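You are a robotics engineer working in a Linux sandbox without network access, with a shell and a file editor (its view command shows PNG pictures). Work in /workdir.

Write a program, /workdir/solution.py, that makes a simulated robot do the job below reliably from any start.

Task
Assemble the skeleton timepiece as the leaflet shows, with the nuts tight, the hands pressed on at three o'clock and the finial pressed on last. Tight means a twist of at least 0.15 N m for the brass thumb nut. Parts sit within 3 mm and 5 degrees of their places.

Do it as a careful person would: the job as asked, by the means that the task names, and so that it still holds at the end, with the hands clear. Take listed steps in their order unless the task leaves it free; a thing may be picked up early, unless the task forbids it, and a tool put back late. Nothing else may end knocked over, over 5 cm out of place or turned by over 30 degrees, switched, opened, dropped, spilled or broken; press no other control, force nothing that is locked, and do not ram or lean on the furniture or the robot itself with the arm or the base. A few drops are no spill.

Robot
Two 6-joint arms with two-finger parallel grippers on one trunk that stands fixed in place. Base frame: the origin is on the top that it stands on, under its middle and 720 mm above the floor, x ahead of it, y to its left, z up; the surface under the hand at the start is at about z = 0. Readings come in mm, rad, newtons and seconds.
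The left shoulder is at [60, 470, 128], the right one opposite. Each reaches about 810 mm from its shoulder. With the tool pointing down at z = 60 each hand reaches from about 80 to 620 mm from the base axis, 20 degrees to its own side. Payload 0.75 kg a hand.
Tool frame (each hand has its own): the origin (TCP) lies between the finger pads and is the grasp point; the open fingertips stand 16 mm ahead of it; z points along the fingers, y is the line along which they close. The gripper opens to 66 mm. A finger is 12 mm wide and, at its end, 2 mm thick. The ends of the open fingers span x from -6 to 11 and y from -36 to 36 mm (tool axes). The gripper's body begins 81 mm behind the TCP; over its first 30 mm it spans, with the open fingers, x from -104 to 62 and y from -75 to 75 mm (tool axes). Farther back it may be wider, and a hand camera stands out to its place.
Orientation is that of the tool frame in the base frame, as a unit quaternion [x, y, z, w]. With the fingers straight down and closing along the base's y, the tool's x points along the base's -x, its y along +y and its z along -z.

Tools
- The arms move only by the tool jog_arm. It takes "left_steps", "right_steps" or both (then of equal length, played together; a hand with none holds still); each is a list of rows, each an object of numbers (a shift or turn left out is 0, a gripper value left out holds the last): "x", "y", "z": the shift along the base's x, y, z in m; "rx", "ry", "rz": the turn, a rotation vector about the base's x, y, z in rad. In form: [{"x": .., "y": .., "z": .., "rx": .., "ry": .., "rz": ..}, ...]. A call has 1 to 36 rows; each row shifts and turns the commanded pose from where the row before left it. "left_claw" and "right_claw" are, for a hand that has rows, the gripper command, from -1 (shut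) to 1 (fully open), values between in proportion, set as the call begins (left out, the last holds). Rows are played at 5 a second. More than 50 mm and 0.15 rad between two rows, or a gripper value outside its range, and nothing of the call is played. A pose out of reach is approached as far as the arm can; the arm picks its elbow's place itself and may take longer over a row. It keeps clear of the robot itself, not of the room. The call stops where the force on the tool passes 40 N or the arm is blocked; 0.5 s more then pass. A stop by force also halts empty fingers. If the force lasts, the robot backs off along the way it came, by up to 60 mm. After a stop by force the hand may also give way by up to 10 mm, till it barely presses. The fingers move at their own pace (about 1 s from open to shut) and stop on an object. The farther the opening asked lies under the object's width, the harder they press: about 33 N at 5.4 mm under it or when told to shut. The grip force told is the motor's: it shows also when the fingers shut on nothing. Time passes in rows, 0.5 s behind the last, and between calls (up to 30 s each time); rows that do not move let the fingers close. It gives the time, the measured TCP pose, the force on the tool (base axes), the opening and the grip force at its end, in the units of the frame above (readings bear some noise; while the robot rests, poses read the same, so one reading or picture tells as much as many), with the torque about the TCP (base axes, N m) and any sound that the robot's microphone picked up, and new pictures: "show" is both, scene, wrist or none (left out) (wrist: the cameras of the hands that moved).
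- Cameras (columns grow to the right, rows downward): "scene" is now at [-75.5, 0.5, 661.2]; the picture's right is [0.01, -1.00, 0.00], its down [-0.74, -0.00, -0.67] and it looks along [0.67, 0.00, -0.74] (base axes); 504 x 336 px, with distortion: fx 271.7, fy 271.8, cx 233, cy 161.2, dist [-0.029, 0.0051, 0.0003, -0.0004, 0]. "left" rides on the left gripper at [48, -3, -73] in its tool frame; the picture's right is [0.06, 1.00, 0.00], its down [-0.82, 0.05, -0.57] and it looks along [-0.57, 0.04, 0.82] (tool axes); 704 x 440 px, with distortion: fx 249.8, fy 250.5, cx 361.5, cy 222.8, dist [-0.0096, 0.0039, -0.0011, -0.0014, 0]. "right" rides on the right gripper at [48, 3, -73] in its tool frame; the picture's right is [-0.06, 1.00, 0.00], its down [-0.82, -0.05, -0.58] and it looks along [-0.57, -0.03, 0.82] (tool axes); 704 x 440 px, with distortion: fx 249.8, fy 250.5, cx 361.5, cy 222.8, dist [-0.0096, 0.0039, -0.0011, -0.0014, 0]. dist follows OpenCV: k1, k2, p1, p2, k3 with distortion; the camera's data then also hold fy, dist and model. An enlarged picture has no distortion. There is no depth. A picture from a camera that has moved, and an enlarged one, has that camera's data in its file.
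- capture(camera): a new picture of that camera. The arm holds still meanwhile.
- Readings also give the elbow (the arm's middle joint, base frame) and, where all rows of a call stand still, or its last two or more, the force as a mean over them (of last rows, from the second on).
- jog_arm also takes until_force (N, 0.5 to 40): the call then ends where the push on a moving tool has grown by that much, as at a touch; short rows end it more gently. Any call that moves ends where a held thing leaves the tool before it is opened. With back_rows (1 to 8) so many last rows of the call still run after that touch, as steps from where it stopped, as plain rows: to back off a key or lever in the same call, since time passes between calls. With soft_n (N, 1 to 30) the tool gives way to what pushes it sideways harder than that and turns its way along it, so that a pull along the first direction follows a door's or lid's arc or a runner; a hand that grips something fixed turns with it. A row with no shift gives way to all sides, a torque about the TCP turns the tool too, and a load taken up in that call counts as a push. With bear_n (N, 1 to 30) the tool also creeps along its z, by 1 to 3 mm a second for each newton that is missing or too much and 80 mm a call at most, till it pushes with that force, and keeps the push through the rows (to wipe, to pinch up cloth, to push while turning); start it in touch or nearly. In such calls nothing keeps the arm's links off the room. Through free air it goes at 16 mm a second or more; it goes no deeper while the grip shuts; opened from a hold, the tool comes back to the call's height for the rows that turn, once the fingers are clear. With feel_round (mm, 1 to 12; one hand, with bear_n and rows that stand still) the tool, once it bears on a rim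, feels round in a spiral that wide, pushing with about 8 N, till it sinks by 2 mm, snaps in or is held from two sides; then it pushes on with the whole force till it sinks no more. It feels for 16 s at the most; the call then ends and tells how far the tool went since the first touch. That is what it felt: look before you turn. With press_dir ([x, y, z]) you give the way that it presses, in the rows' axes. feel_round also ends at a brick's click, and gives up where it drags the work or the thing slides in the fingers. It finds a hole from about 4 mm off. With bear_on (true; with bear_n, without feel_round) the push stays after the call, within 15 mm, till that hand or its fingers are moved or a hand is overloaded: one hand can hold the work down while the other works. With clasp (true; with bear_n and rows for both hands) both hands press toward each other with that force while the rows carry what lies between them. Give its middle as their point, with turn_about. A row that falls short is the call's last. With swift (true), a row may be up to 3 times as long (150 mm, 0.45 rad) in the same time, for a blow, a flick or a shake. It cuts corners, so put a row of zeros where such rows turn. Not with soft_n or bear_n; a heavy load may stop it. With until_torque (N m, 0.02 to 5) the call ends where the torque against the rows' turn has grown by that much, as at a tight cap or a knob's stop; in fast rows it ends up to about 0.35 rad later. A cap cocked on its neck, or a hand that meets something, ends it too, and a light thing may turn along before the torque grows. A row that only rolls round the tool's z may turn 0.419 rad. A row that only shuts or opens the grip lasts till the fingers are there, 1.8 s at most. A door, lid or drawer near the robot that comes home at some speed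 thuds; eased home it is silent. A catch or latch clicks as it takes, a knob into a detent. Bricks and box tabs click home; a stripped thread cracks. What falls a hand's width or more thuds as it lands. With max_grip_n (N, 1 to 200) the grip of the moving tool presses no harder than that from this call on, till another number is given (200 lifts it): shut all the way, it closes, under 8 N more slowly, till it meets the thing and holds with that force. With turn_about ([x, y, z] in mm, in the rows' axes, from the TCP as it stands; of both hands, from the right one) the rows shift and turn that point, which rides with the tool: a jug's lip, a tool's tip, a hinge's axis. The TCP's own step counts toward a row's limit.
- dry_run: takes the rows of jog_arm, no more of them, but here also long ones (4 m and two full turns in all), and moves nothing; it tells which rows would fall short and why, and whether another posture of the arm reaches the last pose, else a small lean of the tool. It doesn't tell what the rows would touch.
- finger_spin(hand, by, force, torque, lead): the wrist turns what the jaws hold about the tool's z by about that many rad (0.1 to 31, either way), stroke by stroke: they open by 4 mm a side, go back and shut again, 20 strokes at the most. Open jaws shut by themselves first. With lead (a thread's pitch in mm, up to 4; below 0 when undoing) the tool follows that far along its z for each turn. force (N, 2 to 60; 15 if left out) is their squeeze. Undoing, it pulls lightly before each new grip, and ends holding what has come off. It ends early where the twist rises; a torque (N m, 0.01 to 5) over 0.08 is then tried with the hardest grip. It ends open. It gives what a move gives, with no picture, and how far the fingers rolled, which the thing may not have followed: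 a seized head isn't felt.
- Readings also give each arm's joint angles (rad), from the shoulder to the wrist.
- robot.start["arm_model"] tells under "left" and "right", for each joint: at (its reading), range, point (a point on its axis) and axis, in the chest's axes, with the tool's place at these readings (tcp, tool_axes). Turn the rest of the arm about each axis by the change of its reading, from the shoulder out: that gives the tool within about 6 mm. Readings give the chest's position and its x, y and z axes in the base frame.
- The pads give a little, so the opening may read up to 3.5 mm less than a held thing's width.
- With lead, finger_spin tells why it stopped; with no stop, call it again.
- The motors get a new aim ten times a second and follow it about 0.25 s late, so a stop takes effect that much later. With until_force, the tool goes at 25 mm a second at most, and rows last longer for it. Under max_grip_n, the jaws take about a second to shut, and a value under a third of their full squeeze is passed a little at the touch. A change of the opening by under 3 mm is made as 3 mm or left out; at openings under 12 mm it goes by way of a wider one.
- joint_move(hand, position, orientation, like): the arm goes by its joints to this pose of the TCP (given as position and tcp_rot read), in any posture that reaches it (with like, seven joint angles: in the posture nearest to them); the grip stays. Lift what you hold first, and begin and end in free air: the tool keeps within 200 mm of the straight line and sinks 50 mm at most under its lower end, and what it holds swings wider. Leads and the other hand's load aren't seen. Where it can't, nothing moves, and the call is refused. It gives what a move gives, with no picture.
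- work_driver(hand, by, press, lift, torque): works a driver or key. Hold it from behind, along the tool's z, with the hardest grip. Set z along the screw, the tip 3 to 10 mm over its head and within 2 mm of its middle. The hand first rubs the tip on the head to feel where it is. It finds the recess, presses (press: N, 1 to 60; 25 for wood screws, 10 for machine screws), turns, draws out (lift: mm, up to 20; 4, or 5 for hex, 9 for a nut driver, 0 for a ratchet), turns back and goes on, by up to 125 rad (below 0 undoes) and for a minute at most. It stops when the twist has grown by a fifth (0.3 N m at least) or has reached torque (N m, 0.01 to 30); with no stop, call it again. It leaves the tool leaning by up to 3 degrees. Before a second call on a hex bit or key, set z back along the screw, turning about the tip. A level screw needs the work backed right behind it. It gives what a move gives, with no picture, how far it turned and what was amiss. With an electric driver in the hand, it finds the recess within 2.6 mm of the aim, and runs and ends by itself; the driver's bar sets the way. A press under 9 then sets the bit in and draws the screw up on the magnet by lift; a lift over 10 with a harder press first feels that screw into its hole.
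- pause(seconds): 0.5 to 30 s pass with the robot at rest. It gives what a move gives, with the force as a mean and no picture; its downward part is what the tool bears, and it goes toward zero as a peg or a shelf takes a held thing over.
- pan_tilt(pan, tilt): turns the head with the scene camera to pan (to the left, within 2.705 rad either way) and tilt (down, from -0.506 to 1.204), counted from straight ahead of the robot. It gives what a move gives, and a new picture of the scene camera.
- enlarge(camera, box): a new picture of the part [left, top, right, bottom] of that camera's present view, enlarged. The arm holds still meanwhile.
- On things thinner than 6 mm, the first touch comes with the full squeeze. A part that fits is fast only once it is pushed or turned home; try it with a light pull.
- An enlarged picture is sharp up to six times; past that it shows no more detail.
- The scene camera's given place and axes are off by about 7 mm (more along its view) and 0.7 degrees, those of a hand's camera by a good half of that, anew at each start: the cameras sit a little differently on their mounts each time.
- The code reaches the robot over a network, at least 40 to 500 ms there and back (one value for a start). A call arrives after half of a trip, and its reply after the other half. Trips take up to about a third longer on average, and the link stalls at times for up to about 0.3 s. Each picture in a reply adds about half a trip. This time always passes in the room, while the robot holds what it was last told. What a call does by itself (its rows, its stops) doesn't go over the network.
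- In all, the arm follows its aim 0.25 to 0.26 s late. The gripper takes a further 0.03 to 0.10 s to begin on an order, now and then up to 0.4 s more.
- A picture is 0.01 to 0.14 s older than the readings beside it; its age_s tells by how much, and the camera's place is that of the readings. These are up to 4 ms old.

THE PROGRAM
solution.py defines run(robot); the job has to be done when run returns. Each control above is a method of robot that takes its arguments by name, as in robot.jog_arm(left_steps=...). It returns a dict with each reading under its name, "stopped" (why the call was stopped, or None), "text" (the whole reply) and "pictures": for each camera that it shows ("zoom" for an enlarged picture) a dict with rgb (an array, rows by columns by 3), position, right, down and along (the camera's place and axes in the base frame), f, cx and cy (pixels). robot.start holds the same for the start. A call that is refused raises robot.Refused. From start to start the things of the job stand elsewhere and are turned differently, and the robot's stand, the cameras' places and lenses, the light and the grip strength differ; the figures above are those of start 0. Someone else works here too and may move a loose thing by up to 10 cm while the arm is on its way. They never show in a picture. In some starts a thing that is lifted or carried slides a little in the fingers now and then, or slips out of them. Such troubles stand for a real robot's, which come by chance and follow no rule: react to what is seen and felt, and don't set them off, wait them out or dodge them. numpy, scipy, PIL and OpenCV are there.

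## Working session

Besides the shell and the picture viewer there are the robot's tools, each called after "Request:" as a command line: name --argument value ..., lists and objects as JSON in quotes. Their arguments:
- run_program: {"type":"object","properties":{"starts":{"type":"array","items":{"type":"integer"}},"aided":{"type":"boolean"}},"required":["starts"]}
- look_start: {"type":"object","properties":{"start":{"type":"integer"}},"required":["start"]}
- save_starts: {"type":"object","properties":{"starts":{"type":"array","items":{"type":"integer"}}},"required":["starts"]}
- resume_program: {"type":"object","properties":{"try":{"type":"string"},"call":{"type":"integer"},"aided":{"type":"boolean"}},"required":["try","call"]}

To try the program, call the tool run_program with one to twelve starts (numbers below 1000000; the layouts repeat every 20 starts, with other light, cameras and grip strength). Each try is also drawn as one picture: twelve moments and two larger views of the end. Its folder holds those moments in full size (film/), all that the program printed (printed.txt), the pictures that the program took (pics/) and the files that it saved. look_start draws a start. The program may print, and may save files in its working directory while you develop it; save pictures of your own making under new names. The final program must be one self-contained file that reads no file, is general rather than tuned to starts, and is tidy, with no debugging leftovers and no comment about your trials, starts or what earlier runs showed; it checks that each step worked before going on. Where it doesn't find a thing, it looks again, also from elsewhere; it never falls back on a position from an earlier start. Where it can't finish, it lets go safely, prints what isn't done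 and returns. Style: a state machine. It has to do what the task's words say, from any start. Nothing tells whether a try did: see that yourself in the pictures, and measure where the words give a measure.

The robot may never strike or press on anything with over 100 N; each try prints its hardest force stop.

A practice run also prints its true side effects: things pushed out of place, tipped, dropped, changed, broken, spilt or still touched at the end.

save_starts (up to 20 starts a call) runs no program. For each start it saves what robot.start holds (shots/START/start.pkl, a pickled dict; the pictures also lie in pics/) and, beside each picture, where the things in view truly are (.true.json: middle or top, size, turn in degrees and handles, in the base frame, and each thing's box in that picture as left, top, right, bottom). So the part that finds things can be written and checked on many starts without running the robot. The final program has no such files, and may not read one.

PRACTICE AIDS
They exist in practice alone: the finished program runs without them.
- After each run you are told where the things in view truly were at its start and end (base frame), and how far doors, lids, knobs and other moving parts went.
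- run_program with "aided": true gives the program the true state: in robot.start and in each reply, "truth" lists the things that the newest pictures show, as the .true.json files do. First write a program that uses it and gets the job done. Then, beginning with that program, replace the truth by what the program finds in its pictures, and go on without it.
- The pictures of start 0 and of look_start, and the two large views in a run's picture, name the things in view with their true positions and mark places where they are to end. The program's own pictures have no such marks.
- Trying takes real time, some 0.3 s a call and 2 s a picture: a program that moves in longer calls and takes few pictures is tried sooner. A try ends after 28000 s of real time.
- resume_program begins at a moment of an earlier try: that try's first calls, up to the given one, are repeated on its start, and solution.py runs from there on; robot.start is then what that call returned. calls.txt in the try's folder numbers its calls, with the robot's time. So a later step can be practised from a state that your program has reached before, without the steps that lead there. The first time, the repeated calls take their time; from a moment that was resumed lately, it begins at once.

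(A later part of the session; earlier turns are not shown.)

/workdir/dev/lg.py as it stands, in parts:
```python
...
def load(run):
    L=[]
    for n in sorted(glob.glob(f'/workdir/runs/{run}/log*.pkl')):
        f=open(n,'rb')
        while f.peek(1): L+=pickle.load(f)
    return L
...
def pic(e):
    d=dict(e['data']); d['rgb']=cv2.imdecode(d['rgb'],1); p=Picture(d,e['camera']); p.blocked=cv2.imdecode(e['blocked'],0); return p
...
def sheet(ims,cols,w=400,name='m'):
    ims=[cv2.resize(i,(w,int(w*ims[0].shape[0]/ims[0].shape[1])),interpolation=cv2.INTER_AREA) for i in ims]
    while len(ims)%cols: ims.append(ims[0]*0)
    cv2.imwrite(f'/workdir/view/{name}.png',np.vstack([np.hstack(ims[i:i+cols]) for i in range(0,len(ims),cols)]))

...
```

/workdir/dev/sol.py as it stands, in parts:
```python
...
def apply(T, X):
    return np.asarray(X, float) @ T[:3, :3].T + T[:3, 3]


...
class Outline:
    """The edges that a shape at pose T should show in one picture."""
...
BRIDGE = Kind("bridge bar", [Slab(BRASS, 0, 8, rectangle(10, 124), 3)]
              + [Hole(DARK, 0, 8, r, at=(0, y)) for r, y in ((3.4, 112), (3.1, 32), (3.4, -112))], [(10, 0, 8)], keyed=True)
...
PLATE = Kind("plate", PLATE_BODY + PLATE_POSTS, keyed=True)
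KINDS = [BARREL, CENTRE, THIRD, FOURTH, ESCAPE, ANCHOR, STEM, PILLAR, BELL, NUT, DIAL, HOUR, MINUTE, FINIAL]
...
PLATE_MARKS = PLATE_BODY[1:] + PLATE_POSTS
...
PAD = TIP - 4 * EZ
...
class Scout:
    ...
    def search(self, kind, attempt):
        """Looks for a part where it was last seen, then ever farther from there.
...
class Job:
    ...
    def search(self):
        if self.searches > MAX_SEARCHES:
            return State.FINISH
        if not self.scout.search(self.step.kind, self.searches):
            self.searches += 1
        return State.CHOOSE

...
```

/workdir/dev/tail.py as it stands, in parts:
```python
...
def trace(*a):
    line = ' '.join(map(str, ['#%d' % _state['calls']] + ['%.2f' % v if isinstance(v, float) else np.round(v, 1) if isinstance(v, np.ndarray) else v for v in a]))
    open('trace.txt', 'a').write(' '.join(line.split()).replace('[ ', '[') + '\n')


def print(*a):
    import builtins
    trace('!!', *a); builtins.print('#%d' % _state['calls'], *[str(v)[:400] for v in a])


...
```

```bash
cd /workdir && cat dev/v2.py; cat > dev/tr.py <<'EOF'
from lg import *
run,a,b=sys.argv[1],int(sys.argv[2]),int(sys.argv[3]); names=sys.argv[4:]
for e in load(run):
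    if a<=e['call']<=b: print(e['call'],e['tag'],'pad',apply(e['tool'],PAD).round(1),e['opening'],[(t['name'][:6],t['centre'],t['yaw'],t['tilt']) for t in e['truth'] or [] if any(n in t['name'] for n in names)])
EOF
cd dev; python tr.py 043_start24 537 616 bridge plate stem | cut -c1-200; python v2.py 043_start24 584 612 4 400
```

```text
"""v2.py RUN first last [cols width]: logged pictures between two call numbers, with their marks"""
from lg import *
B={k.name:k for k in KINDS+[BRIDGE,PLATE]}
L=load(sys.argv[1]); a,b=int(sys.argv[2]),int(sys.argv[3]); ims=[]
for e in L:
    if a<=e['call']<=b:
        M=e.get('marks',[]); p=pic(e); im=p.rgb[:,:,::-1].copy()
        if max(im.shape)<900: im=cv2.resize(im,None,fx=1,fy=1)
        for k,(n,T) in enumerate(M):
            for u in Outline(p,PLATE_MARKS if n=='plate' else B[n].solids,T,[(B[m].solids,U) for m,U in M if m!=n]).uv: cv2.circle(im,tuple(np.round(u*4).astype(int)),4,[(255,0,255),(0,255,0),(0,0,255)][k%3],-1,cv2.LINE_AA,2)
        cv2.putText(im,'%d %s'%(e['call'],e['tag']),(3,22),0,.8,(0,255,255),2); ims.append(im)
cols=int(sys.argv[4]) if len(sys.argv)>4 else 3
sheet(ims,cols,int(sys.argv[5]) if len(sys.argv)>5 else 1900//cols)
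537 sight pad [394.2 -43.1 136.1] 19.8 [('bridge', [397.0, -41.0, 142.0], -90.0, 1), ('bell s', [457.0, -100.0, 61.0], -103.0, 0)]
539 sight pad [394.7 -41.3 136.4] 19.8 [('bridge', [397.0, -39.0, 142.0], -90.0, 1), ('bell s', [457.0, -100.0, 61.0], -103.0, 0)]
541 sight pad [395.  -41.6 123.9] 19.8 [('bridge', [397.0, -39.0, 130.0], -90.0, 1), ('bell s', [457.0, -100.0, 61.0], -103.0, 0)]
543 sight pad [394.2 -41.7 119. ] 19.8 [('bridge', [397.0, -40.0, 125.0], -90.0, 10), ('bell s', [457.0, -100.0, 61.0], -103.0, 0)]
545 sight pad [394.5 -40.8 135.2] 19.8 [('bridge', [397.0, -39.0, 141.0], -90.0, 12), ('bell s', [457.0, -100.0, 61.0], -103.0, 0)]
547 look_at_held pad [393.1 -43.2 157. ] 19.8 [('bridge', [396.0, -41.0, 163.0], -90.0, 11), ('bell s', [457.0, -100.0, 61.0], -103.0, 0)]
550 look_at_held pad [284.1 -58.8  42.2] 19.8 [('bridge', [287.0, -56.0, 49.0], -91.0, 0), ('bell s', [457.0, -100.0, 61.0], -103.0, 0)]
559 sight_plate pad [296.8 -10.7 249.5] 65.9 [('bridge', [281.0, -48.0, 24.0], -90.0, 0), ('bell s', [457.0, -100.0, 61.0], -103.0, 0)]
560 sight_plate pad [297.  -11.  249.7] 65.9 [('bridge', [281.0, -48.0, 24.0], -90.0, 0), ('bell s', [457.0, -100.0, 61.0], -103.0, 0)]
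563 sight_plate pad [326.  -51.7 258.1] 65.7 [('bridge', [281.0, -48.0, 24.0], -90.0, 0), ('bell s', [457.0, -100.0, 61.0], -103.0, 0)]
564 sight_plate pad [326.2 -51.6 258.2] 65.7 [('bridge', [281.0, -48.0, 24.0], -90.0, 0), ('bell s', [457.0, -100.0, 61.0], -103.0, 0)]
568 find_part pad [280.8 -54.1  82.4] 32.9 [('bridge', [281.0, -48.0, 24.0], -90.0, 0), ('bell s', [457.0, -100.0, 61.0], -103.0, 0)]
570 find_part pad [278.1 -47.7  42.5] 32.9 [('bridge', [281.0, -48.0, 24.0], -90.0, 0), ('bell s', [457.0, -100.0, 61.0], -103.0, 0)]
575 look_at_held pad [279.5 -44.  144.8] 19.8 [('bridge', [282.0, -43.0, 147.0], -90.0, 1), ('bell s', [457.0, -100.0, 61.0], -103.0, 0)]
578 sight pad [387.9 -48.9 152. ] 19.8 [('bridge', [390.0, -48.0, 154.0], -91.0, 0), ('bell s', [457.0, -100.0, 61.0], -103.0, 0)]
580 sight pad [395.1 -43.6 136.8] 19.8 [('bridge', [397.0, -43.0, 139.0], -90.0, 1), ('bell s', [457.0, -100.0, 61.0], -103.0, 0)]
582 sight pad [394.5 -43.2 135.5] 19.8 [('bridge', [397.0, -42.0, 138.0], -90.0, 1), ('bell s', [457.0, -100.0, 61.0], -103.0, 0)]
584 sight pad [392.5 -42.6 135.2] 19.8 [('bridge', [394.0, -42.0, 137.0], -91.0, 1), ('bell s', [457.0, -100.0, 61.0], -103.0, 0)]
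586 sight pad [392.2 -44.  121.9] 19.8 [('bridge', [394.0, -43.0, 124.0], -91.0, 2), ('bell s', [457.0, -100.0, 61.0], -103.0, 0)]
588 sight pad [393.1 -44.  107.7] 19.8 [('bridge', [395.0, -43.0, 110.0], -90.0, 2), ('bell s', [457.0, -100.0, 61.0], -103.0, 0)]
590 sight pad [393.5 -44.  107.8] 19.8 [('bridge', [395.0, -43.0, 110.0], -90.0, 2), ('bell s', [457.0, -100.0, 61.0], -103.0, 0)]
592 sight pad [393.  -43.9 108.1] 19.8 [('bridge', [395.0, -43.0, 110.0], -90.0, 2), ('bell s', [457.0, -100.0, 61.0], -103.0, 0)]
594 sight pad [392.6 -42.8 109. ] 19.8 [('bridge', [395.0, -42.0, 111.0], -90.0, 2), ('bell s', [456.0, -99.0, 61.0], -103.0, 0)]
596 sight pad [392.4 -42.3 106.1] 19.8 [('bridge', [394.0, -42.0, 108.0], -90.0, 1), ('bell s', [456.0, -98.0, 61.0], -103.0, 0)]
598 sight pad [392.3 -42.4 100.9] 19.8 [('bridge', [394.0, -42.0, 103.0], -90.0, 1), ('bell s', [456.0, -98.0, 61.0], -103.0, 0)]
600 sight pad [392.5 -42.2 105.7] 19.8 [('bridge', [394.0, -42.0, 107.0], -90.0, 3), ('bell s', [456.0, -98.0, 61.0], -103.0, 0)]
602 sight pad [392.3 -42.5 111.8] 19.8 [('bridge', [394.0, -43.0, 113.0], -90.0, 5), ('bell s', [456.0, -98.0, 61.0], -103.0, 0)]
604 sight pad [392.1 -42.8 114.7] 19.8 [('bridge', [394.0, -43.0, 116.0], -90.0, 7), ('bell s', [456.0, -98.0, 61.0], -103.0, 0)]
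606 sight pad [391.9 -42.4 115.1] 19.8 [('bridge', [394.0, -42.0, 116.0], -90.0, 7), ('bell s', [455.0, -98.0, 61.0], -103.0, 0)]
608 sight pad [391.6 -42.  115.2] 19.8 [('bridge', [394.0, -42.0, 116.0], -90.0, 7), ('bell s', [455.0, -97.0, 61.0], -103.0, 0)]
610 sight pad [391.5 -41.5 115.5] 19.8 [('bridge', [393.0, -42.0, 117.0], -90.0, 7), ('bell s', [455.0, -97.0, 61.0], -103.0, 0)]
612 sight pad [391.3 -41.3 115.7] 19.8 [('bridge', [393.0, -42.0, 117.0], -90.0, 7), ('bell s', [455.0, -97.0, 61.0], -103.0, 0)]
```

View /workdir/view/m.png

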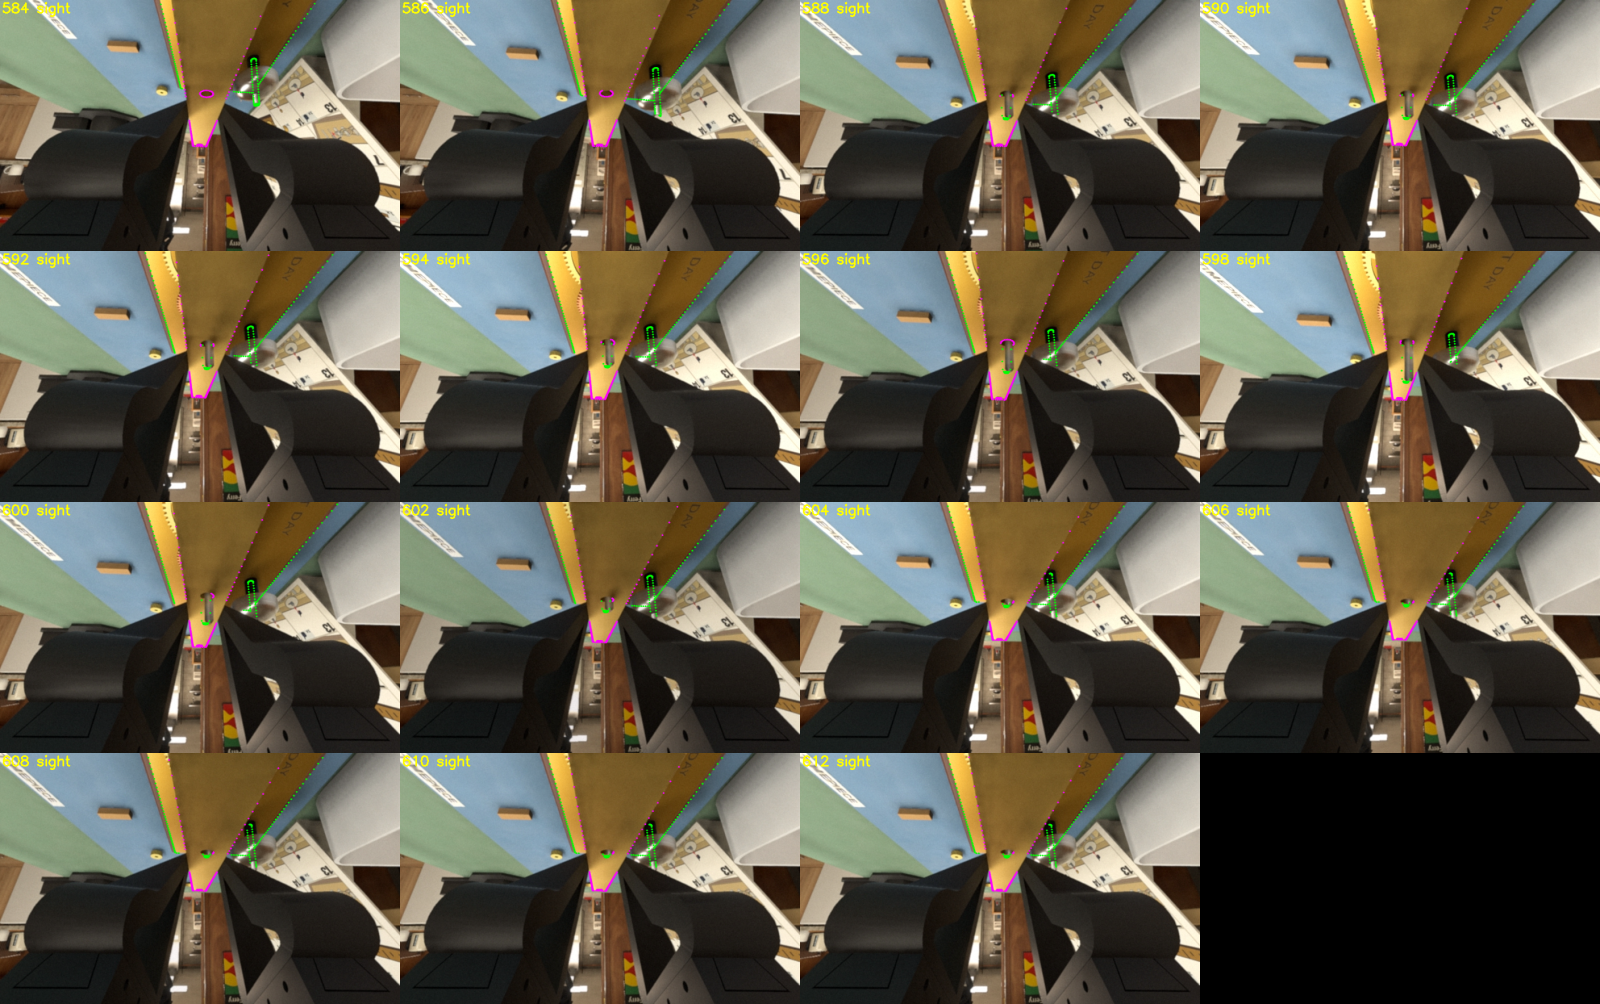

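```bash
cd /workdir && cat > dev/b1.py <<'EOF'
from lg import *
import re
for run in sys.argv[1:]:
    T=open(f'/workdir/runs/{run}/trace.txt').read().splitlines()
    i=[k for k,l in enumerate(T) if '== bridge' in l]
    if not i: continue
    j=[k for k,l in enumerate(T) if '== brass thumb' in l]+[len(T)-1]
    seg=T[i[0]:j[0]]; L={e['call']:e for e in load(run)}
    print(run,seg[0][:58]); out=[]
    for l in seg:
        w=l.split(); c=int(w[0][1:])
        if w[1]=='offset':
            o=np.array(re.search(r'\[(.*?)\]',l).group(1).split(),float); t=[t for t in L[c]['truth'] if 'bridge' in t['name']]
            tl=float(re.search(r'tilt \[(\S+)',l).group(1))
            out.append('%.0f(%s)'%(o[2],'%.0f'%(t[0]['centre'][2]-4-36) if t else '?')+('t%.0f'%tl if abs(tl)>2.5 else ''))
        elif w[1] in('stir','blocked;','!!','check','=='): out.append(w[1])
        elif w[1]=='plate' and len(out)<2: out.append('P'+re.search(r'\[(.*?)\]',l).group(1).split()[2]+'/'+w[3])
    print('    ',' '.join(out))
EOF
cd dev; python b1.py $(cd ../runs; ls -d 042* 043*) | cut -c1-420
```

```text
042_start20 #464 == bridge bar left final cost 2.57 pitch 10 h 1.00 fr
     == P5.1/60 15(111) 7(102) 6(101) 9(104) 9(105) 4(99) -2(92) stir -8(83)t5 12(78) 9(75) 8(75) 8(75) 8(74) -4(62) -39(53) -39(53) -47(45) check
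042_start23 #477 == bridge bar left final cost 2.83 pitch 20 h 3.00 fr
     == P-1.5/110 22(112) 7(97) 12(102) 8(98) -11(78) 2(65) 6(69) -10(56) -36(53) -37(53) -37(53) -37(53) -37(53) check -40(53) -42(49) -42(49) -42(49) -47(45) check
042_start25 #593 == bridge bar left final cost 2.77 pitch 20 h 3.00 fr
     == P-0.9/66 23(112) 8(97) 8(97) 10(100) 13(103) 6(96) 9(98) -7(79)t6 6(68) 5(67) 5(68) 5(68) -12(54) -44(47) check
042_start26 #526 == bridge bar left final cost 2.67 pitch 10 h 1.00 fr
     == P5./59 15(111) 8(103) 8(104) -4(90) -1(85)t10 -1(85)t10 4(89)t10 3(76)t4 7(74) 6(75) -3(62) stir -8(58) -39(53) -39(53) -46(46) check
042_start27 #478 == bridge bar left final cost 2.76 pitch 10 h 1.00 fr
     == !! 20(110) 7(96) 10(100) 6(97) 7(97) -7(82) 5(67) 5(67) -8(57) -39(49) -44(45) check
042_start28 #513 == bridge bar left final cost 2.81 pitch 10 h 1.00 fr
     == 19(109) 10(100) 8(98) 12(102) 8(98) 13(103) 9(99) 9(99) -10(79) 2(65) 2(64) 1(64) 9(71) -4(59) -45(46) check
042_start29 #486 == bridge bar left final cost 2.90 pitch 10 h 1.00 fr
     == P5./58 18(114) 7(102) 11(106) 8(103) 7(102) 10(105) 12(107) 8(103) -4(89) -1(85)t10 -1(85)t10 -1(85)t10 2(89)t10 16(88)t3 -1(85)t10 -1(85)t10 -0(85)t10 -1(85)t10 stir -11(82)t14 !! check check !! !!
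043_start21 #516 == bridge bar left final cost 2.79 pitch 20 h 3.00 fr
     == 24(115) 7(97) 7(97) 8(98) 10(101) 8(98) -4(82)t6 stir -8(78)t6 9(70) 10(70) 9(70) 9(69) -8(55) -40(49) -46(45) check
043_start22 #449 == bridge bar left final cost 2.79 pitch 20 h 3.00 fr
     == P-1.4/102 26(116) 1(91) 3(93) 10(100) 10(100) -10(79) 6(68) 7(70) -4(60) -41(48) -42(47) check
043_start24 #503 == bridge bar right final cost 2.53 pitch 0 h 1.00 fr
     == P5.8/74 20(116) 8(105) 8(104) 8(104) 5(101) 5(102) 6(102) 6(102) -6(90) stir -5(85)t10 blocked; 12(101)t12 !! == 23(114) 6(99) 5(98) 5(97) -8(84) 6(70) 4(70) 6(70) 8(71) 5(68) stir -0(63) blocked; -0(67) 0(73)t5 0(76)t6 -0(76)t7 -0(76)t7 0(77)t7 0(77)t7 !! !! !! !! !! !!
043_start30 #530 == bridge bar left final cost 2.72 pitch 10 h 1.00 fr
     == P-1./60 21(111) 7(98) 9(100) 9(100) 11(102) 7(97) -12(77) 1(64) 8(71) 8(71) 8(71) -7(58) -42(49) check -42(49) -45(45) check
043_start32 #532 == bridge bar left final cost 1.98 pitch 0 h 1.00 fro
     == !! 20(117) 7(103) 7(102) 6(102) -5(86)t8 stir -12(79)t7 15(77)t-3 1(65) 3(68) 4(69) 4(69) 4(70) 3(69) 3(69) -4(62) -37(56) -40(53) -40(53) -40(53) -40(53) check !! check !! check -40(53) -44(48) check
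043_start36 #477 == bridge bar left final cost 2.41 pitch 10 h 1.00 fr
     == P0.9/63 18(109) 8(98) 10(100) 10(101) 9(100) 10(100) -8(81) 5(68) 6(68) 5(67) 5(68) 7(69) 7(69) -9(55) -45(45) check
043_start37 #537 == bridge bar left final cost 2.76 pitch 10 h 1.00 fr
     == P4.1/70 16(111) 6(100) 6(100) -4(89) stir -10(82) 8(74) 8(73) 8(73) -5(61) -43(48) check
```

```bash
cd /workdir/dev && cat > b2.py <<'EOF'
from lg import *
B={k.name:k for k in KINDS+[BRIDGE,PLATE]}
ims=[]
for run,c in (('043_start24',525),('043_start24',539),('042_start29',508),('043_start30',None)):
    L=load(run)
    e=[e for e in L if e['call']==c][0] if c else [e for e in L if e['tag']=='sight' and e.get('marks') and e['marks'][0][0]=='bridge bar'][2]
    M=e['marks']; p=pic(e); im=p.rgb[:,:,::-1].copy(); im=np.clip(im*1.4,0,255).astype(np.uint8)
    for k,(n,T) in enumerate(M):
        for u in Outline(p,PLATE_MARKS if n=='plate' else B[n].solids,T,[(B[m].solids,U) for m,U in M if m!=n]).uv: cv2.circle(im,tuple(np.round(u*4).astype(int)),4,[(255,0,255),(0,255,0),(0,0,255)][k%3],-1,cv2.LINE_AA,2)
    print(run,e['call'],M[1][1][:3,3]); ims.append(im)
sheet(ims,2,900)
EOF
python b2.py; cat ../src/b_shapes.py | sed -n 1,165p
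```

```text
043_start24 525 [416.69 -48.4   42.09]
043_start24 539 [416.99 -47.66  41.26]
042_start29 508 [418.58   3.49  41.2 ]
043_start30 553 [421.63   2.34  35.21]
# ------------------------------------------------------------------ shapes
# A shape is a list of solids. Each solid tells where its edges lie as seen from
# an eye (points and tangents), which points it hides, and how far points are from it.

BRASS, STEEL, DARK, GROUND = range(4)


def outside(aside, z, z0, z1):
    """Signed distance from a prism, given the distance from its outline."""
    beyond = np.maximum(z0 - z, z - z1)
    return np.hypot(np.maximum(aside, 0), np.maximum(beyond, 0)) + np.minimum(np.maximum(aside, beyond), 0)


class Round:
    """A cylinder or cone on the z axis through `at`, with or without a bore."""

    def __init__(self, colour, z0, z1, r0, r1=None, bore=0.0, edges="tbwi", at=(0, 0)):
        self.colour, self.z0, self.z1, self.bore, self.use = colour, z0, z1, bore, edges
        self.r0, self.r1 = r0, r0 if r1 is None else r1
        self.at = np.array([at[0], at[1], 0.0])

    def edges(self, eye):
        """The edges named in `use`: top rim, bottom rim, wall outline, inner rims."""
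        eye = eye - self.at
        circles = [(self.r1, self.z1)] * ("t" in self.use) + [(self.r0, self.z0)] * ("b" in self.use)
        if self.bore and "i" in self.use:
            circles += [(self.bore, self.z1 if eye[2] > self.z0 else self.z0)]
        found = []
        for r, z in circles:
            X = ring(r, z, int(np.clip(3 * r + 16, 16, 64)), 0.3)
            found.append((X + self.at, unit(cross(EZ, X))))
        slope = (self.r1 - self.r0) / (self.z1 - self.z0)
        cosine = (self.r0 + slope * (eye[2] - self.z0)) / max(np.hypot(eye[0], eye[1]), 1e-6)
        if "w" in self.use and abs(cosine) < 0.98:
            n = int(np.clip((self.z1 - self.z0) / 1.5, 2, 14))
            s = (np.arange(n)[:, None] + 0.5) / n
            for side in (-1, 1):
                a = heading(eye) + side * np.arccos(cosine)
                out = np.array([np.cos(a), np.sin(a), 0])
                A, B = out * self.r0 + EZ * self.z0, out * self.r1 + EZ * self.z1
                found.append((A + s * (B - A) + self.at, np.tile(side * unit(B - A), (n, 1))))
        return found

    def hides(self, X, eye, margin):
        X, d = X - self.at, eye - X
        dz = np.where(np.abs(d[:, 2]) < 1e-6, 1e-6, d[:, 2])
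        ta, tb = (self.z0 - margin - X[:, 2]) / dz, (self.z1 + margin - X[:, 2]) / dz
        lo, hi = np.maximum(np.minimum(ta, tb), 0), np.minimum(np.maximum(ta, tb), 1)
        slope = (self.r1 - self.r0) / (self.z1 - self.z0)
        r, dr = self.r0 + margin + slope * (X[:, 2] - self.z0), slope * dz
        a = d[:, 0] ** 2 + d[:, 1] ** 2 - dr ** 2
        b = X[:, 0] * d[:, 0] + X[:, 1] * d[:, 1] - r * dr
        t = np.stack([lo, hi, np.clip(-b / np.where(a > 1e-9, a, 1e-9), lo, hi)])
        rho = np.hypot(X[:, 0] + t * d[:, 0], X[:, 1] + t * d[:, 1])
        return (lo < hi) & (rho < r + t * dr).any(0) & (rho[:2].max(0) > self.bore - margin)

    def distance(self, X):
        z = X[..., 2]
        r = np.interp(z, [self.z0, self.z1], [self.r0, self.r1])
        return outside(np.hypot(X[..., 0] - self.at[0], X[..., 1] - self.at[1]) - r, z, self.z0, self.z1)

    def corners(self):
        return np.vstack([ring(self.r0, self.z0, 20), ring(self.r1, self.z1, 20)]) + self.at


class Hole(Round):
    """A bore through another solid: its upper rim, and as much of its lower rim as shows through it."""

    def edges(self, eye):
        top, bottom = (ring(self.r0, z, 28, 0.3) for z in (self.z1, self.z0))
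        tangents, eye = unit(cross(EZ, top)), eye - self.at
        bottom = bottom + (eye - bottom) * (self.z1 - self.z0) / max(eye[2] - self.z0, 1)
        shown = np.hypot(bottom[:, 0], bottom[:, 1]) < self.r0 - 0.3
        return [(top + self.at, tangents), (bottom[shown] + self.at, tangents[shown])]


class Slab:
    """A convex outline (counter-clockwise), drawn out from z0 to z1."""
    bore = 0.0

    def __init__(self, colour, z0, z1, outline, step=1.5):
        self.colour, self.z0, self.z1, self.step = colour, z0, z1, step
        self.outline = np.c_[np.array(outline, float), np.zeros(len(outline))]
        self.sides = np.roll(self.outline, -1, axis=0) - self.outline
        self.normals = unit(cross(self.sides, EZ))

    def edges(self, eye):
        found = []
        for A, side in zip(self.outline, self.sides):
            n = max(1, int(np.linalg.norm(side) / self.step))
            X = A + side * (np.arange(n)[:, None] + 0.5) / n
            found += [(X + EZ * z, np.tile(unit(side), (n, 1))) for z in (self.z0, self.z1)]
        return found

    def hides(self, X, eye, margin):
        N = np.vstack([self.normals, EZ, -EZ])
        limit = np.r_[(self.normals * self.outline).sum(1), self.z1, -self.z0] + margin
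        rate, room = (eye - X) @ N.T, limit - X @ N.T
        t = room / np.where(np.abs(rate) < 1e-9, 1e-9, rate)
        lo, hi = np.where(rate < -1e-9, t, 0).max(1), np.where(rate >= -1e-9, t, 1).min(1)
        return np.maximum(lo, 0) < np.minimum(hi, 1)

    def distance(self, X):
        aside = (X @ self.normals.T - (self.normals * self.outline).sum(1)).max(-1)
        return outside(aside, X[..., 2], self.z0, self.z1)

    def corners(self):
        return np.vstack([self.outline + EZ * self.z0, self.outline + EZ * self.z1])


class Lines:
    """Straight edges, each given by its two ends and a count of points. They hide nothing."""
    colour = DARK

    def __init__(self, lines):
        self.found = [(np.linspace(A, B, n), np.tile(unit(np.subtract(B, A)), (n, 1))) for A, B, n in lines]

    def edges(self, eye):
        return self.found

    def hides(self, X, eye, margin):
        return np.zeros(len(X), bool)


class Mounted:
    """A part at pose T, as a solid of the plate's shape. It has some play there, so few of its edges are used."""
    colour = None

    def __init__(self, solids, T):
        self.solids, self.T = solids, T

    def edges(self, eye):
        found = [edge for solid in self.solids if solid.colour is not None for edge in solid.edges(apply(inv(self.T), eye))]
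        return [(apply(self.T, X[::3]), tangents[::3] @ self.T[:3, :3].T) for X, tangents in found]

    def hides(self, X, eye, margin):
        return hidden(self.solids, self.T, X, eye, margin)


def rectangle(half_x, half_y):
    return [(half_x, -half_y), (half_x, half_y), (-half_x, half_y), (-half_x, -half_y)]


def hidden(solids, T, X, eye, margin):
    """Which of the points X (base frame) the solids at pose T hide from the eye."""
    back = inv(T)
    X, eye = apply(back, X), apply(back, eye)
    mask = np.zeros(len(X), bool)
    for solid in solids:
        mask |= solid.hides(X, eye, margin)
    return mask


def visible_edges(solids, T, eye):
    """Edge points and tangents of a shape, in its own frame, that the eye can see, and which are firm.

    The edges of a solid with no colour, such as a ring of teeth, show only in places.
    """
    local = apply(inv(T), eye)
    found = [(X, tangents, np.full(len(X), solid.colour is not None)) for solid in solids for X, tangents in solid.edges(local)]
    X, tangents, firm = (np.concatenate(column) for column in zip(*found))
    seen = ~hidden(solids, np.eye(4), X, local, -0.06)
    return X[seen], tangents[seen], firm[seen]
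```

View /workdir/view/m.png

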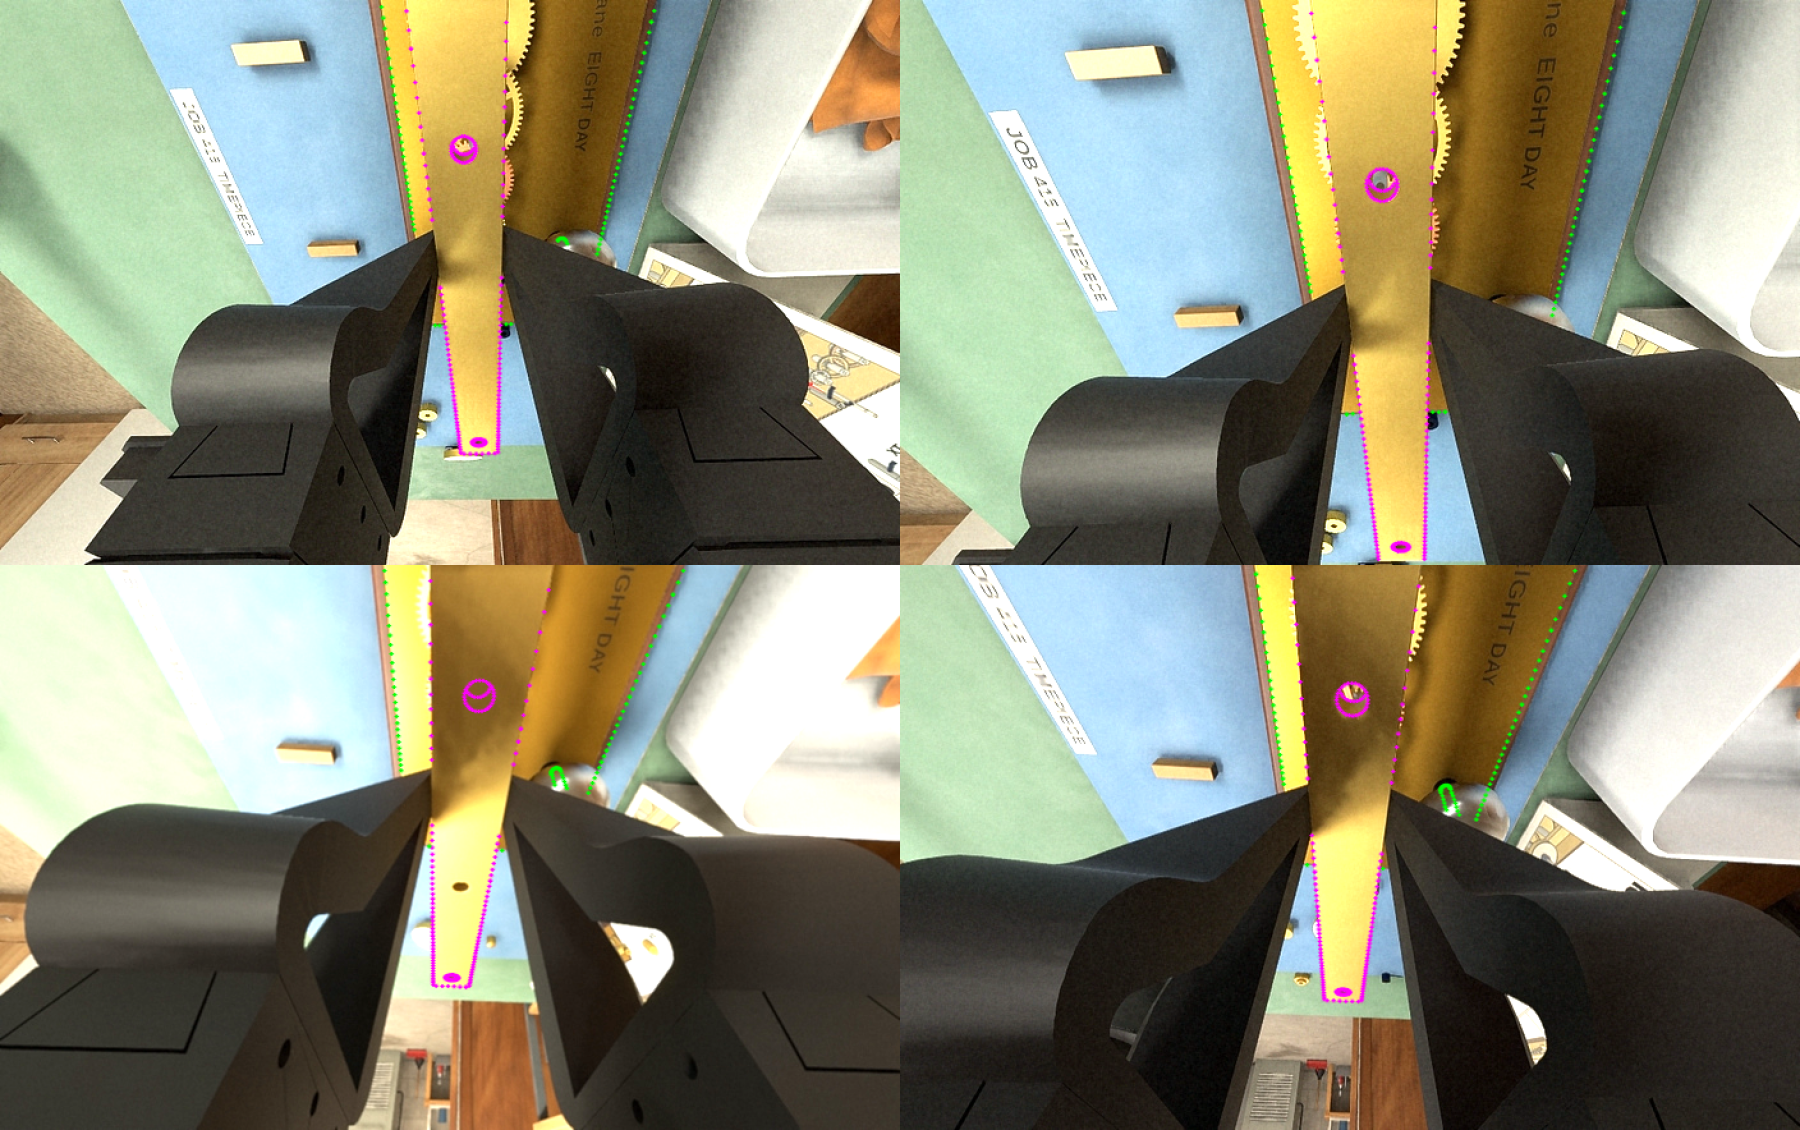

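```bash
cd /workdir && python - <<'EOF'
import json,glob
for s in range(20):
    for f in glob.glob(f'/workdir/shots/{s}/**/*scene*.true.json',recursive=True)[:1]:
        T=json.load(open(f)); T=T if isinstance(T,list) else T.get('things',T)
        print(s,[(t['centre'],t['yaw']) for t in T if 'bridge' in t['name']],end='; ')
EOF
echo; awk '/== bridge/{f=1} /== brass thumb/{if(f)exit} f' runs/043_start32/trace.txt | tail -42 | cut -c1-150; awk '/== bridge/{f=1} /== brass thumb/{if(f)exit} f' runs/042_start23/trace.txt | tail -22 | grep -v reach | cut -c1-150
```

```text
0 [([281.0, 0.0, 24.0], -90.0)]; 1 [([281.0, 0.0, 24.0], -90.0)]; 2 [([281.0, 0.0, 24.0], -90.0)]; 3 [([281.0, 0.0, 24.0], -90.0)]; 4 [([281.0, -50.0, 24.0], -90.0)]; 5 [([281.0, 0.0, 24.0], -90.0)]; 6 [([281.0, 0.0, 24.0], -90.0)]; 7 [([281.0, 0.0, 24.0], -90.0)]; 8 [([281.0, 0.0, 24.0], -90.0)]; 9 [([281.0, 0.0, 24.0], -90.0)]; 10 [([281.0, 0.0, 24.0], -90.0)]; 11 [([281.0, -50.0, 24.0], -90.0)]; 12 [([281.0, 50.0, 24.0], -90.0)]; 13 [([281.0, 0.0, 24.0], -90.0)]; 14 [([281.0, 0.0, 24.0], -90.0)]; 15 [([281.0, 50.0, 24.0], -90.0)]; 16 [([281.0, 0.0, 24.0], -90.0)]; 17 [([281.0, 0.0, 24.0], -90.0)]; 18 [([231.0, 0.0, 24.0], -90.0)]; 19 [([281.0, 0.0, 24.0], -90.0)]; 
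#577 held 0.86 pad [-0.9 0. -0.1] turn [-0.1 -0.4 -0. ] opening 19.70
#577 offset [-1.8 -3. -4.4] tilt [0.1 -0.2 -0.2] [-3. -1.1 0.5]
#579 held 0.85 pad [0.7 -0. 0. ] turn [-0.1 0.8 -0.1] opening 19.70
#579 offset [-1.2 -2.4 -36.6] tilt [0.2 -0.8 -0.3] [9.3 -19.3 -0.5]
#581 plate 0.59 127 [0.1 0. 0.1] [0. 0. -0.9]
#581 offset [-1.5 -2.5 -39.9] tilt [-0. -0.6 -0.1] [-8.1 3.2 -0.3]
#584 plate 0.59 130 [-0.2 -0.1 -0.1] [0. -0. -0.9]
#584 offset [-0.4 -2. -39.7] tilt [-0.1 -0.7 -0.1] [-2.6 -2. -6.9]
#587 offset [-0.2 -1.2 -39.7] tilt [-0.1 -0.3 -0.2] [-0.5 -4.2 8.9]
#590 offset [-0.1 -1.2 -39.6] tilt [0.1 -0.1 -0.1] [-6.7 4. 6. ]
#596 plate 0.88 578 [-0.6 -1.8 -3.7] [0.2 0.1 -0.9]
#596 check 0.85 [0. 1.1 7.8] [0. 1.8 -0.3] [([396.0, 57.0, 93.0], -90.0, 0)]
#600 find 0.91 [396.9 55.7 88.1] [-0.7 -1.4 0.7] 1.84
#602 find 0.89 [397.7 55.9 88.4] [0.7 0.2 0.3] 1.81
#604 reach 2 0.60 [-0.2 -0.8 7.5] -4.19
#605 reach 2 0.60 [-1.3 0.7 -2.3] 1.46
#606 reach 2 0 [-1.5 0.4 2.5] -3.85
#608 reach 0 0.60 [1.6 -1.4 7.4] -3.86
#609 reach 0 0.60 [-0.9 0.1 -5.1] 2.83
#610 reach 0 0 [0.1 -0.8 6.5] -4.69
#610 !! step 11, regrip: the fingers were stopped on their way down
#616 plate 0.83 552 [0.2 1. -1.1] [0.3 -0.2 -0.8]
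#616 check 0.92 [0.2 1.2 7.6] [-0.1 2.1 -0.4] [([396.0, 57.0, 93.0], -90.0, 0)]
#620 find 0.91 [397.1 55.9 88.3] [-0.8 -1.2 1. ] 1.83
#622 find 0.91 [397.4 55.7 88.3] [0.3 -0.2 0.1] 1.75
#624 reach 2 0.60 [-1. -0. -0.3] 2.31
#626 reach 0 0.60 [0.6 0.5 5.8] -4.29
#627 reach 0 0.60 [0.7 0.8 -6.2] 2.68
#628 reach 0 0 [2.2 -0.5 6.7] -3.44
#628 !! step 11, regrip: the fingers were stopped on their way down
#634 plate 0.83 551 [0.1 1.1 -0.9] [0.3 -0.1 -0.8]
#634 check 0.93 [0.1 1.3 7.6] [-0.1 2. -0.4] [([396.0, 57.0, 93.0], -90.0, 0)]
#638 find 0.91 [397.4 55.5 88. ] [-0.2 -1.7 0.4] 1.92
#640 find 0.92 [397.4 56. 88.6] [0. 0.5 0.6] 1.85
#642 reach 16.70 0.60 [-0.5 0.4 -5.7] -2.49
#644 shut 19.70 20 [-0.1 -0.8 0.5] [-6. 7.8 1. ]
#645 held 0.92 pad [0.4 -0.1 -1.5] turn [-0.3 -0.2 0. ] opening 19.70
#645 plate 0.74 126 [0.4 -0.1 3.5] [0.4 -0.5 -0.7]
#645 offset [-0.1 0.3 -40.3] tilt [-0.5 2.5 -0.5] [-6. 7.8 1. ]
#647 offset [0.3 -1.6 -43.6] tilt [0.9 0.5 -0.1] [12.6 -13.1 -1.2]
#653 plate 0.85 569 [0.2 0.6 -3.3] [0.2 0. -0.7]
#653 check 0.94 [-0.3 0.1 -0.1] [-0.3 1.5 0. ] [([396.0, 56.0, 85.0], -90.0, 0)]
#526 offset [0.5 0.1 -36.7] tilt [0.5 -0.4 -0.5] [-2.1 5.8 13.1]
#532 plate 0.65 552 [0.5 0.7 1.8] [-0.2 0.1 -0.5]
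#532 check 0.90 [0. -0.6 7.7] [-0. 1.4 -0.2] [([396.0, 5.0, 93.0], -90.0, 0)]
#536 find 0.89 [401.5 5.5 87.9] [-0.4 0.3 -1.4] 1.47
#538 find 0.88 [401.4 5.6 88.2] [-0.1 0.1 0.3] 1.44
#546 shut 19.90 20 [-0.7 -0.8 0.8] [-7.1 8.1 0.3]
#547 held 0.88 pad [-1.2 0.6 -0.4] turn [0.1 -0.1 -0.1] opening 19.90
#547 plate 0.73 146 [0.2 3.1 0.9] [-0.2 -0.4 -0.5]
#547 offset [0.1 -3.4 -39.5] tilt [0. 2.2 -0.1] [-7.1 8.1 0.3]
#549 held 0.91 pad [-0.3 0. -0. ] turn [0.2 2.6 0.7] opening 19.90
#549 offset [0. -1.8 -41.6] tilt [2. 0.3 -0.4] [10.9 -12.6 0.4]
#551 offset [0.1 -2. -41.6] tilt [1.9 0.1 -0.4] [-2.9 3.8 3.8]
#554 offset [0.1 -3.4 -41.7] tilt [1.8 -0.1 -0.4] [5.8 -7.3 1.1]
#557 held 0.89 pad [0.2 0. -0.3] turn [-0. -2.1 -0.1] opening 19.90
#557 offset [0.1 -2.6 -46.7] tilt [-0.1 0.3 -0.3] [-4.3 5.2 5.2]
#563 plate 0.83 550 [0.6 -3. -0.4] [0. -0.1 -0.3]
#563 check 0.88 [0.2 -0.5 -0.3] [-0.2 1.5 -0.5] [([396.0, 5.0, 85.0], -90.0, 0)]
```

```bash
cd /workdir && grep friction runs/04[23]*/trace.txt | sed 's/runs.//; s/.trace.txt//' | cut -c1-70; cat > dev/s4.py <<'EOF'
import re,sys,glob
import numpy as np
for f in sorted(sum([glob.glob('/workdir/runs/%s_*/trace.txt'%r) for r in sys.argv[1:]],[])):
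    side=None; P={'left':[], 'right':[]}; last=None
    for l in open(f):
        w=l.split()
        if w[1]=='==': side='left' if ' left ' in l else 'right'
        if w[1]=='strokes': side=w[2]
        if w[1]=='reach':
            z=float(re.search(r'\[(.*?)\]',l).group(1).split()[2]); c=int(w[0][1:])
            if last and last[0]==c-1 and last[2]==w[2] and abs(last[1])>2: P[side].append((z*-np.sign(last[1]),abs(last[1])))
            last=(c,z,w[2])
    print(f.split('/')[-2],*['%s n%d overshoot mean %.1f sd %.1f'%(s,len(v),*(np.mean(v,0)[0],np.std(v,0)[0])) if v else '' for s,v in P.items()])
EOF
python dev/s4.py 042 043
```

```text
042_start20:#30 friction [4.9 13.3 6.4 1.5 2.1 4.8]
042_start20:#57 friction [5.1 14.2 6.2 1.9 2.5 4.6]
042_start23:#33 friction [5.2 13.8 7.5 1.9 2.9 5.4]
042_start23:#60 friction [7.2 12.3 7.3 1.5 2.1 4.9]
042_start25:#30 friction [5.4 15.7 6.3 1.5 3.1 5. ]
042_start25:#60 friction [4.3 14.2 8.8 2.1 2.4 4.5]
042_start26:#30 friction [4.9 14.3 7.8 2. 2.6 5.8]
042_start26:#57 friction [5.7 12.2 8.7 1.7 2.1 4.8]
042_start27:#30 friction [4.4 13.4 6.2 1.7 2.5 5.5]
042_start27:#57 friction [5. 14.9 6.2 1.5 3.1 4.2]
042_start28:#32 friction [5.6 13.2 8.8 2.2 2.6 5.2]
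042_start28:#59 friction [4.6 13.3 6.2 3.3 2.3 4.9]
042_start29:#30 friction [4.7 13.7 7.3 1.7 2.4 5.6]
042_start29:#57 friction [3.7 14.9 6.5 2.6 3.1 5.2]
042_start31:#30 friction [5.1 10.9 8.7 1.9 2.1 5.7]
042_start31:#57 friction [4.7 12.6 7.5 1.8 2.4 3.6]
043_start21:#30 friction [6.5 14.4 6.2 1.6 3.2 5.4]
043_start21:#57 friction [6.1 13.8 6.2 2.1 3. 4.9]
043_start22:#30 friction [6.1 12.6 8. 2.3 2.1 4.4]
043_start22:#57 friction [5.5 13.6 7.1 2.2 3. 5.7]
043_start24:#30 friction [4.7 12.9 7.2 1.5 2.1 6. ]
043_start24:#57 friction [4.6 16.4 6.2 2.1 5. 3.2]
043_start30:#30 friction [4.3 13.3 6.2 2.4 2.4 4.4]
043_start30:#57 friction [5.2 13. 7.1 1.6 2.3 4. ]
043_start32:#30 friction [5.2 18.2 6.2 1.7 4.5 3. ]
043_start32:#59 friction [4.9 10.4 10.3 1.5 2.2 5.1]
043_start33:#30 friction [4.7 14.9 6.2 1.9 3. 4. ]
043_start33:#57 friction [5.4 10.2 10.2 2.1 2.1 4.7]
043_start36:#33 friction [4.5 13.5 8.2 2.5 3.1 3.6]
043_start36:#63 friction [4. 12.1 8.9 3.1 2.2 2.6]
043_start37:#30 friction [5.3 13.2 8. 2.8 2.1 4.7]
043_start37:#57 friction [5.6 15.6 6.2 2.8 3.5 3.3]
042_start20 left n1 overshoot mean 1.6 sd 0.0 right n9 overshoot mean 1.4 sd 1.8
042_start23 left n4 overshoot mean 0.8 sd 0.9 right n2 overshoot mean -1.1 sd 0.5
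042_start25 left n1 overshoot mean 0.6 sd 0.0 right n5 overshoot mean 0.1 sd 0.7
042_start26 left n4 overshoot mean 2.0 sd 1.2 right n9 overshoot mean 1.5 sd 2.1
042_start27 left n2 overshoot mean 0.8 sd 1.1 right n11 overshoot mean 2.1 sd 1.5
042_start28 left n4 overshoot mean -0.0 sd 1.8 right n6 overshoot mean 1.1 sd 2.7
042_start29 left n2 overshoot mean 1.2 sd 1.2 
042_start31  right n2 overshoot mean 1.4 sd 0.2
043_start21 left n7 overshoot mean 1.0 sd 2.6 right n4 overshoot mean 1.4 sd 1.6
043_start22 left n2 overshoot mean 0.2 sd 0.2 right n1 overshoot mean -0.3 sd 0.0
043_start24 left n1 overshoot mean -1.8 sd 0.0 right n1 overshoot mean 1.3 sd 0.0
043_start30 left n3 overshoot mean -0.4 sd 0.5 right n3 overshoot mean -0.3 sd 0.3
043_start32 left n19 overshoot mean 4.3 sd 1.7 right n10 overshoot mean -0.6 sd 2.3
043_start33 left n2 overshoot mean -8.8 sd 8.8 
043_start36 left n3 overshoot mean 0.7 sd 1.9 right n7 overshoot mean -0.3 sd 1.5
043_start37 left n3 overshoot mean 0.8 sd 1.3 right n25 overshoot mean -7.8 sd 9.3
```

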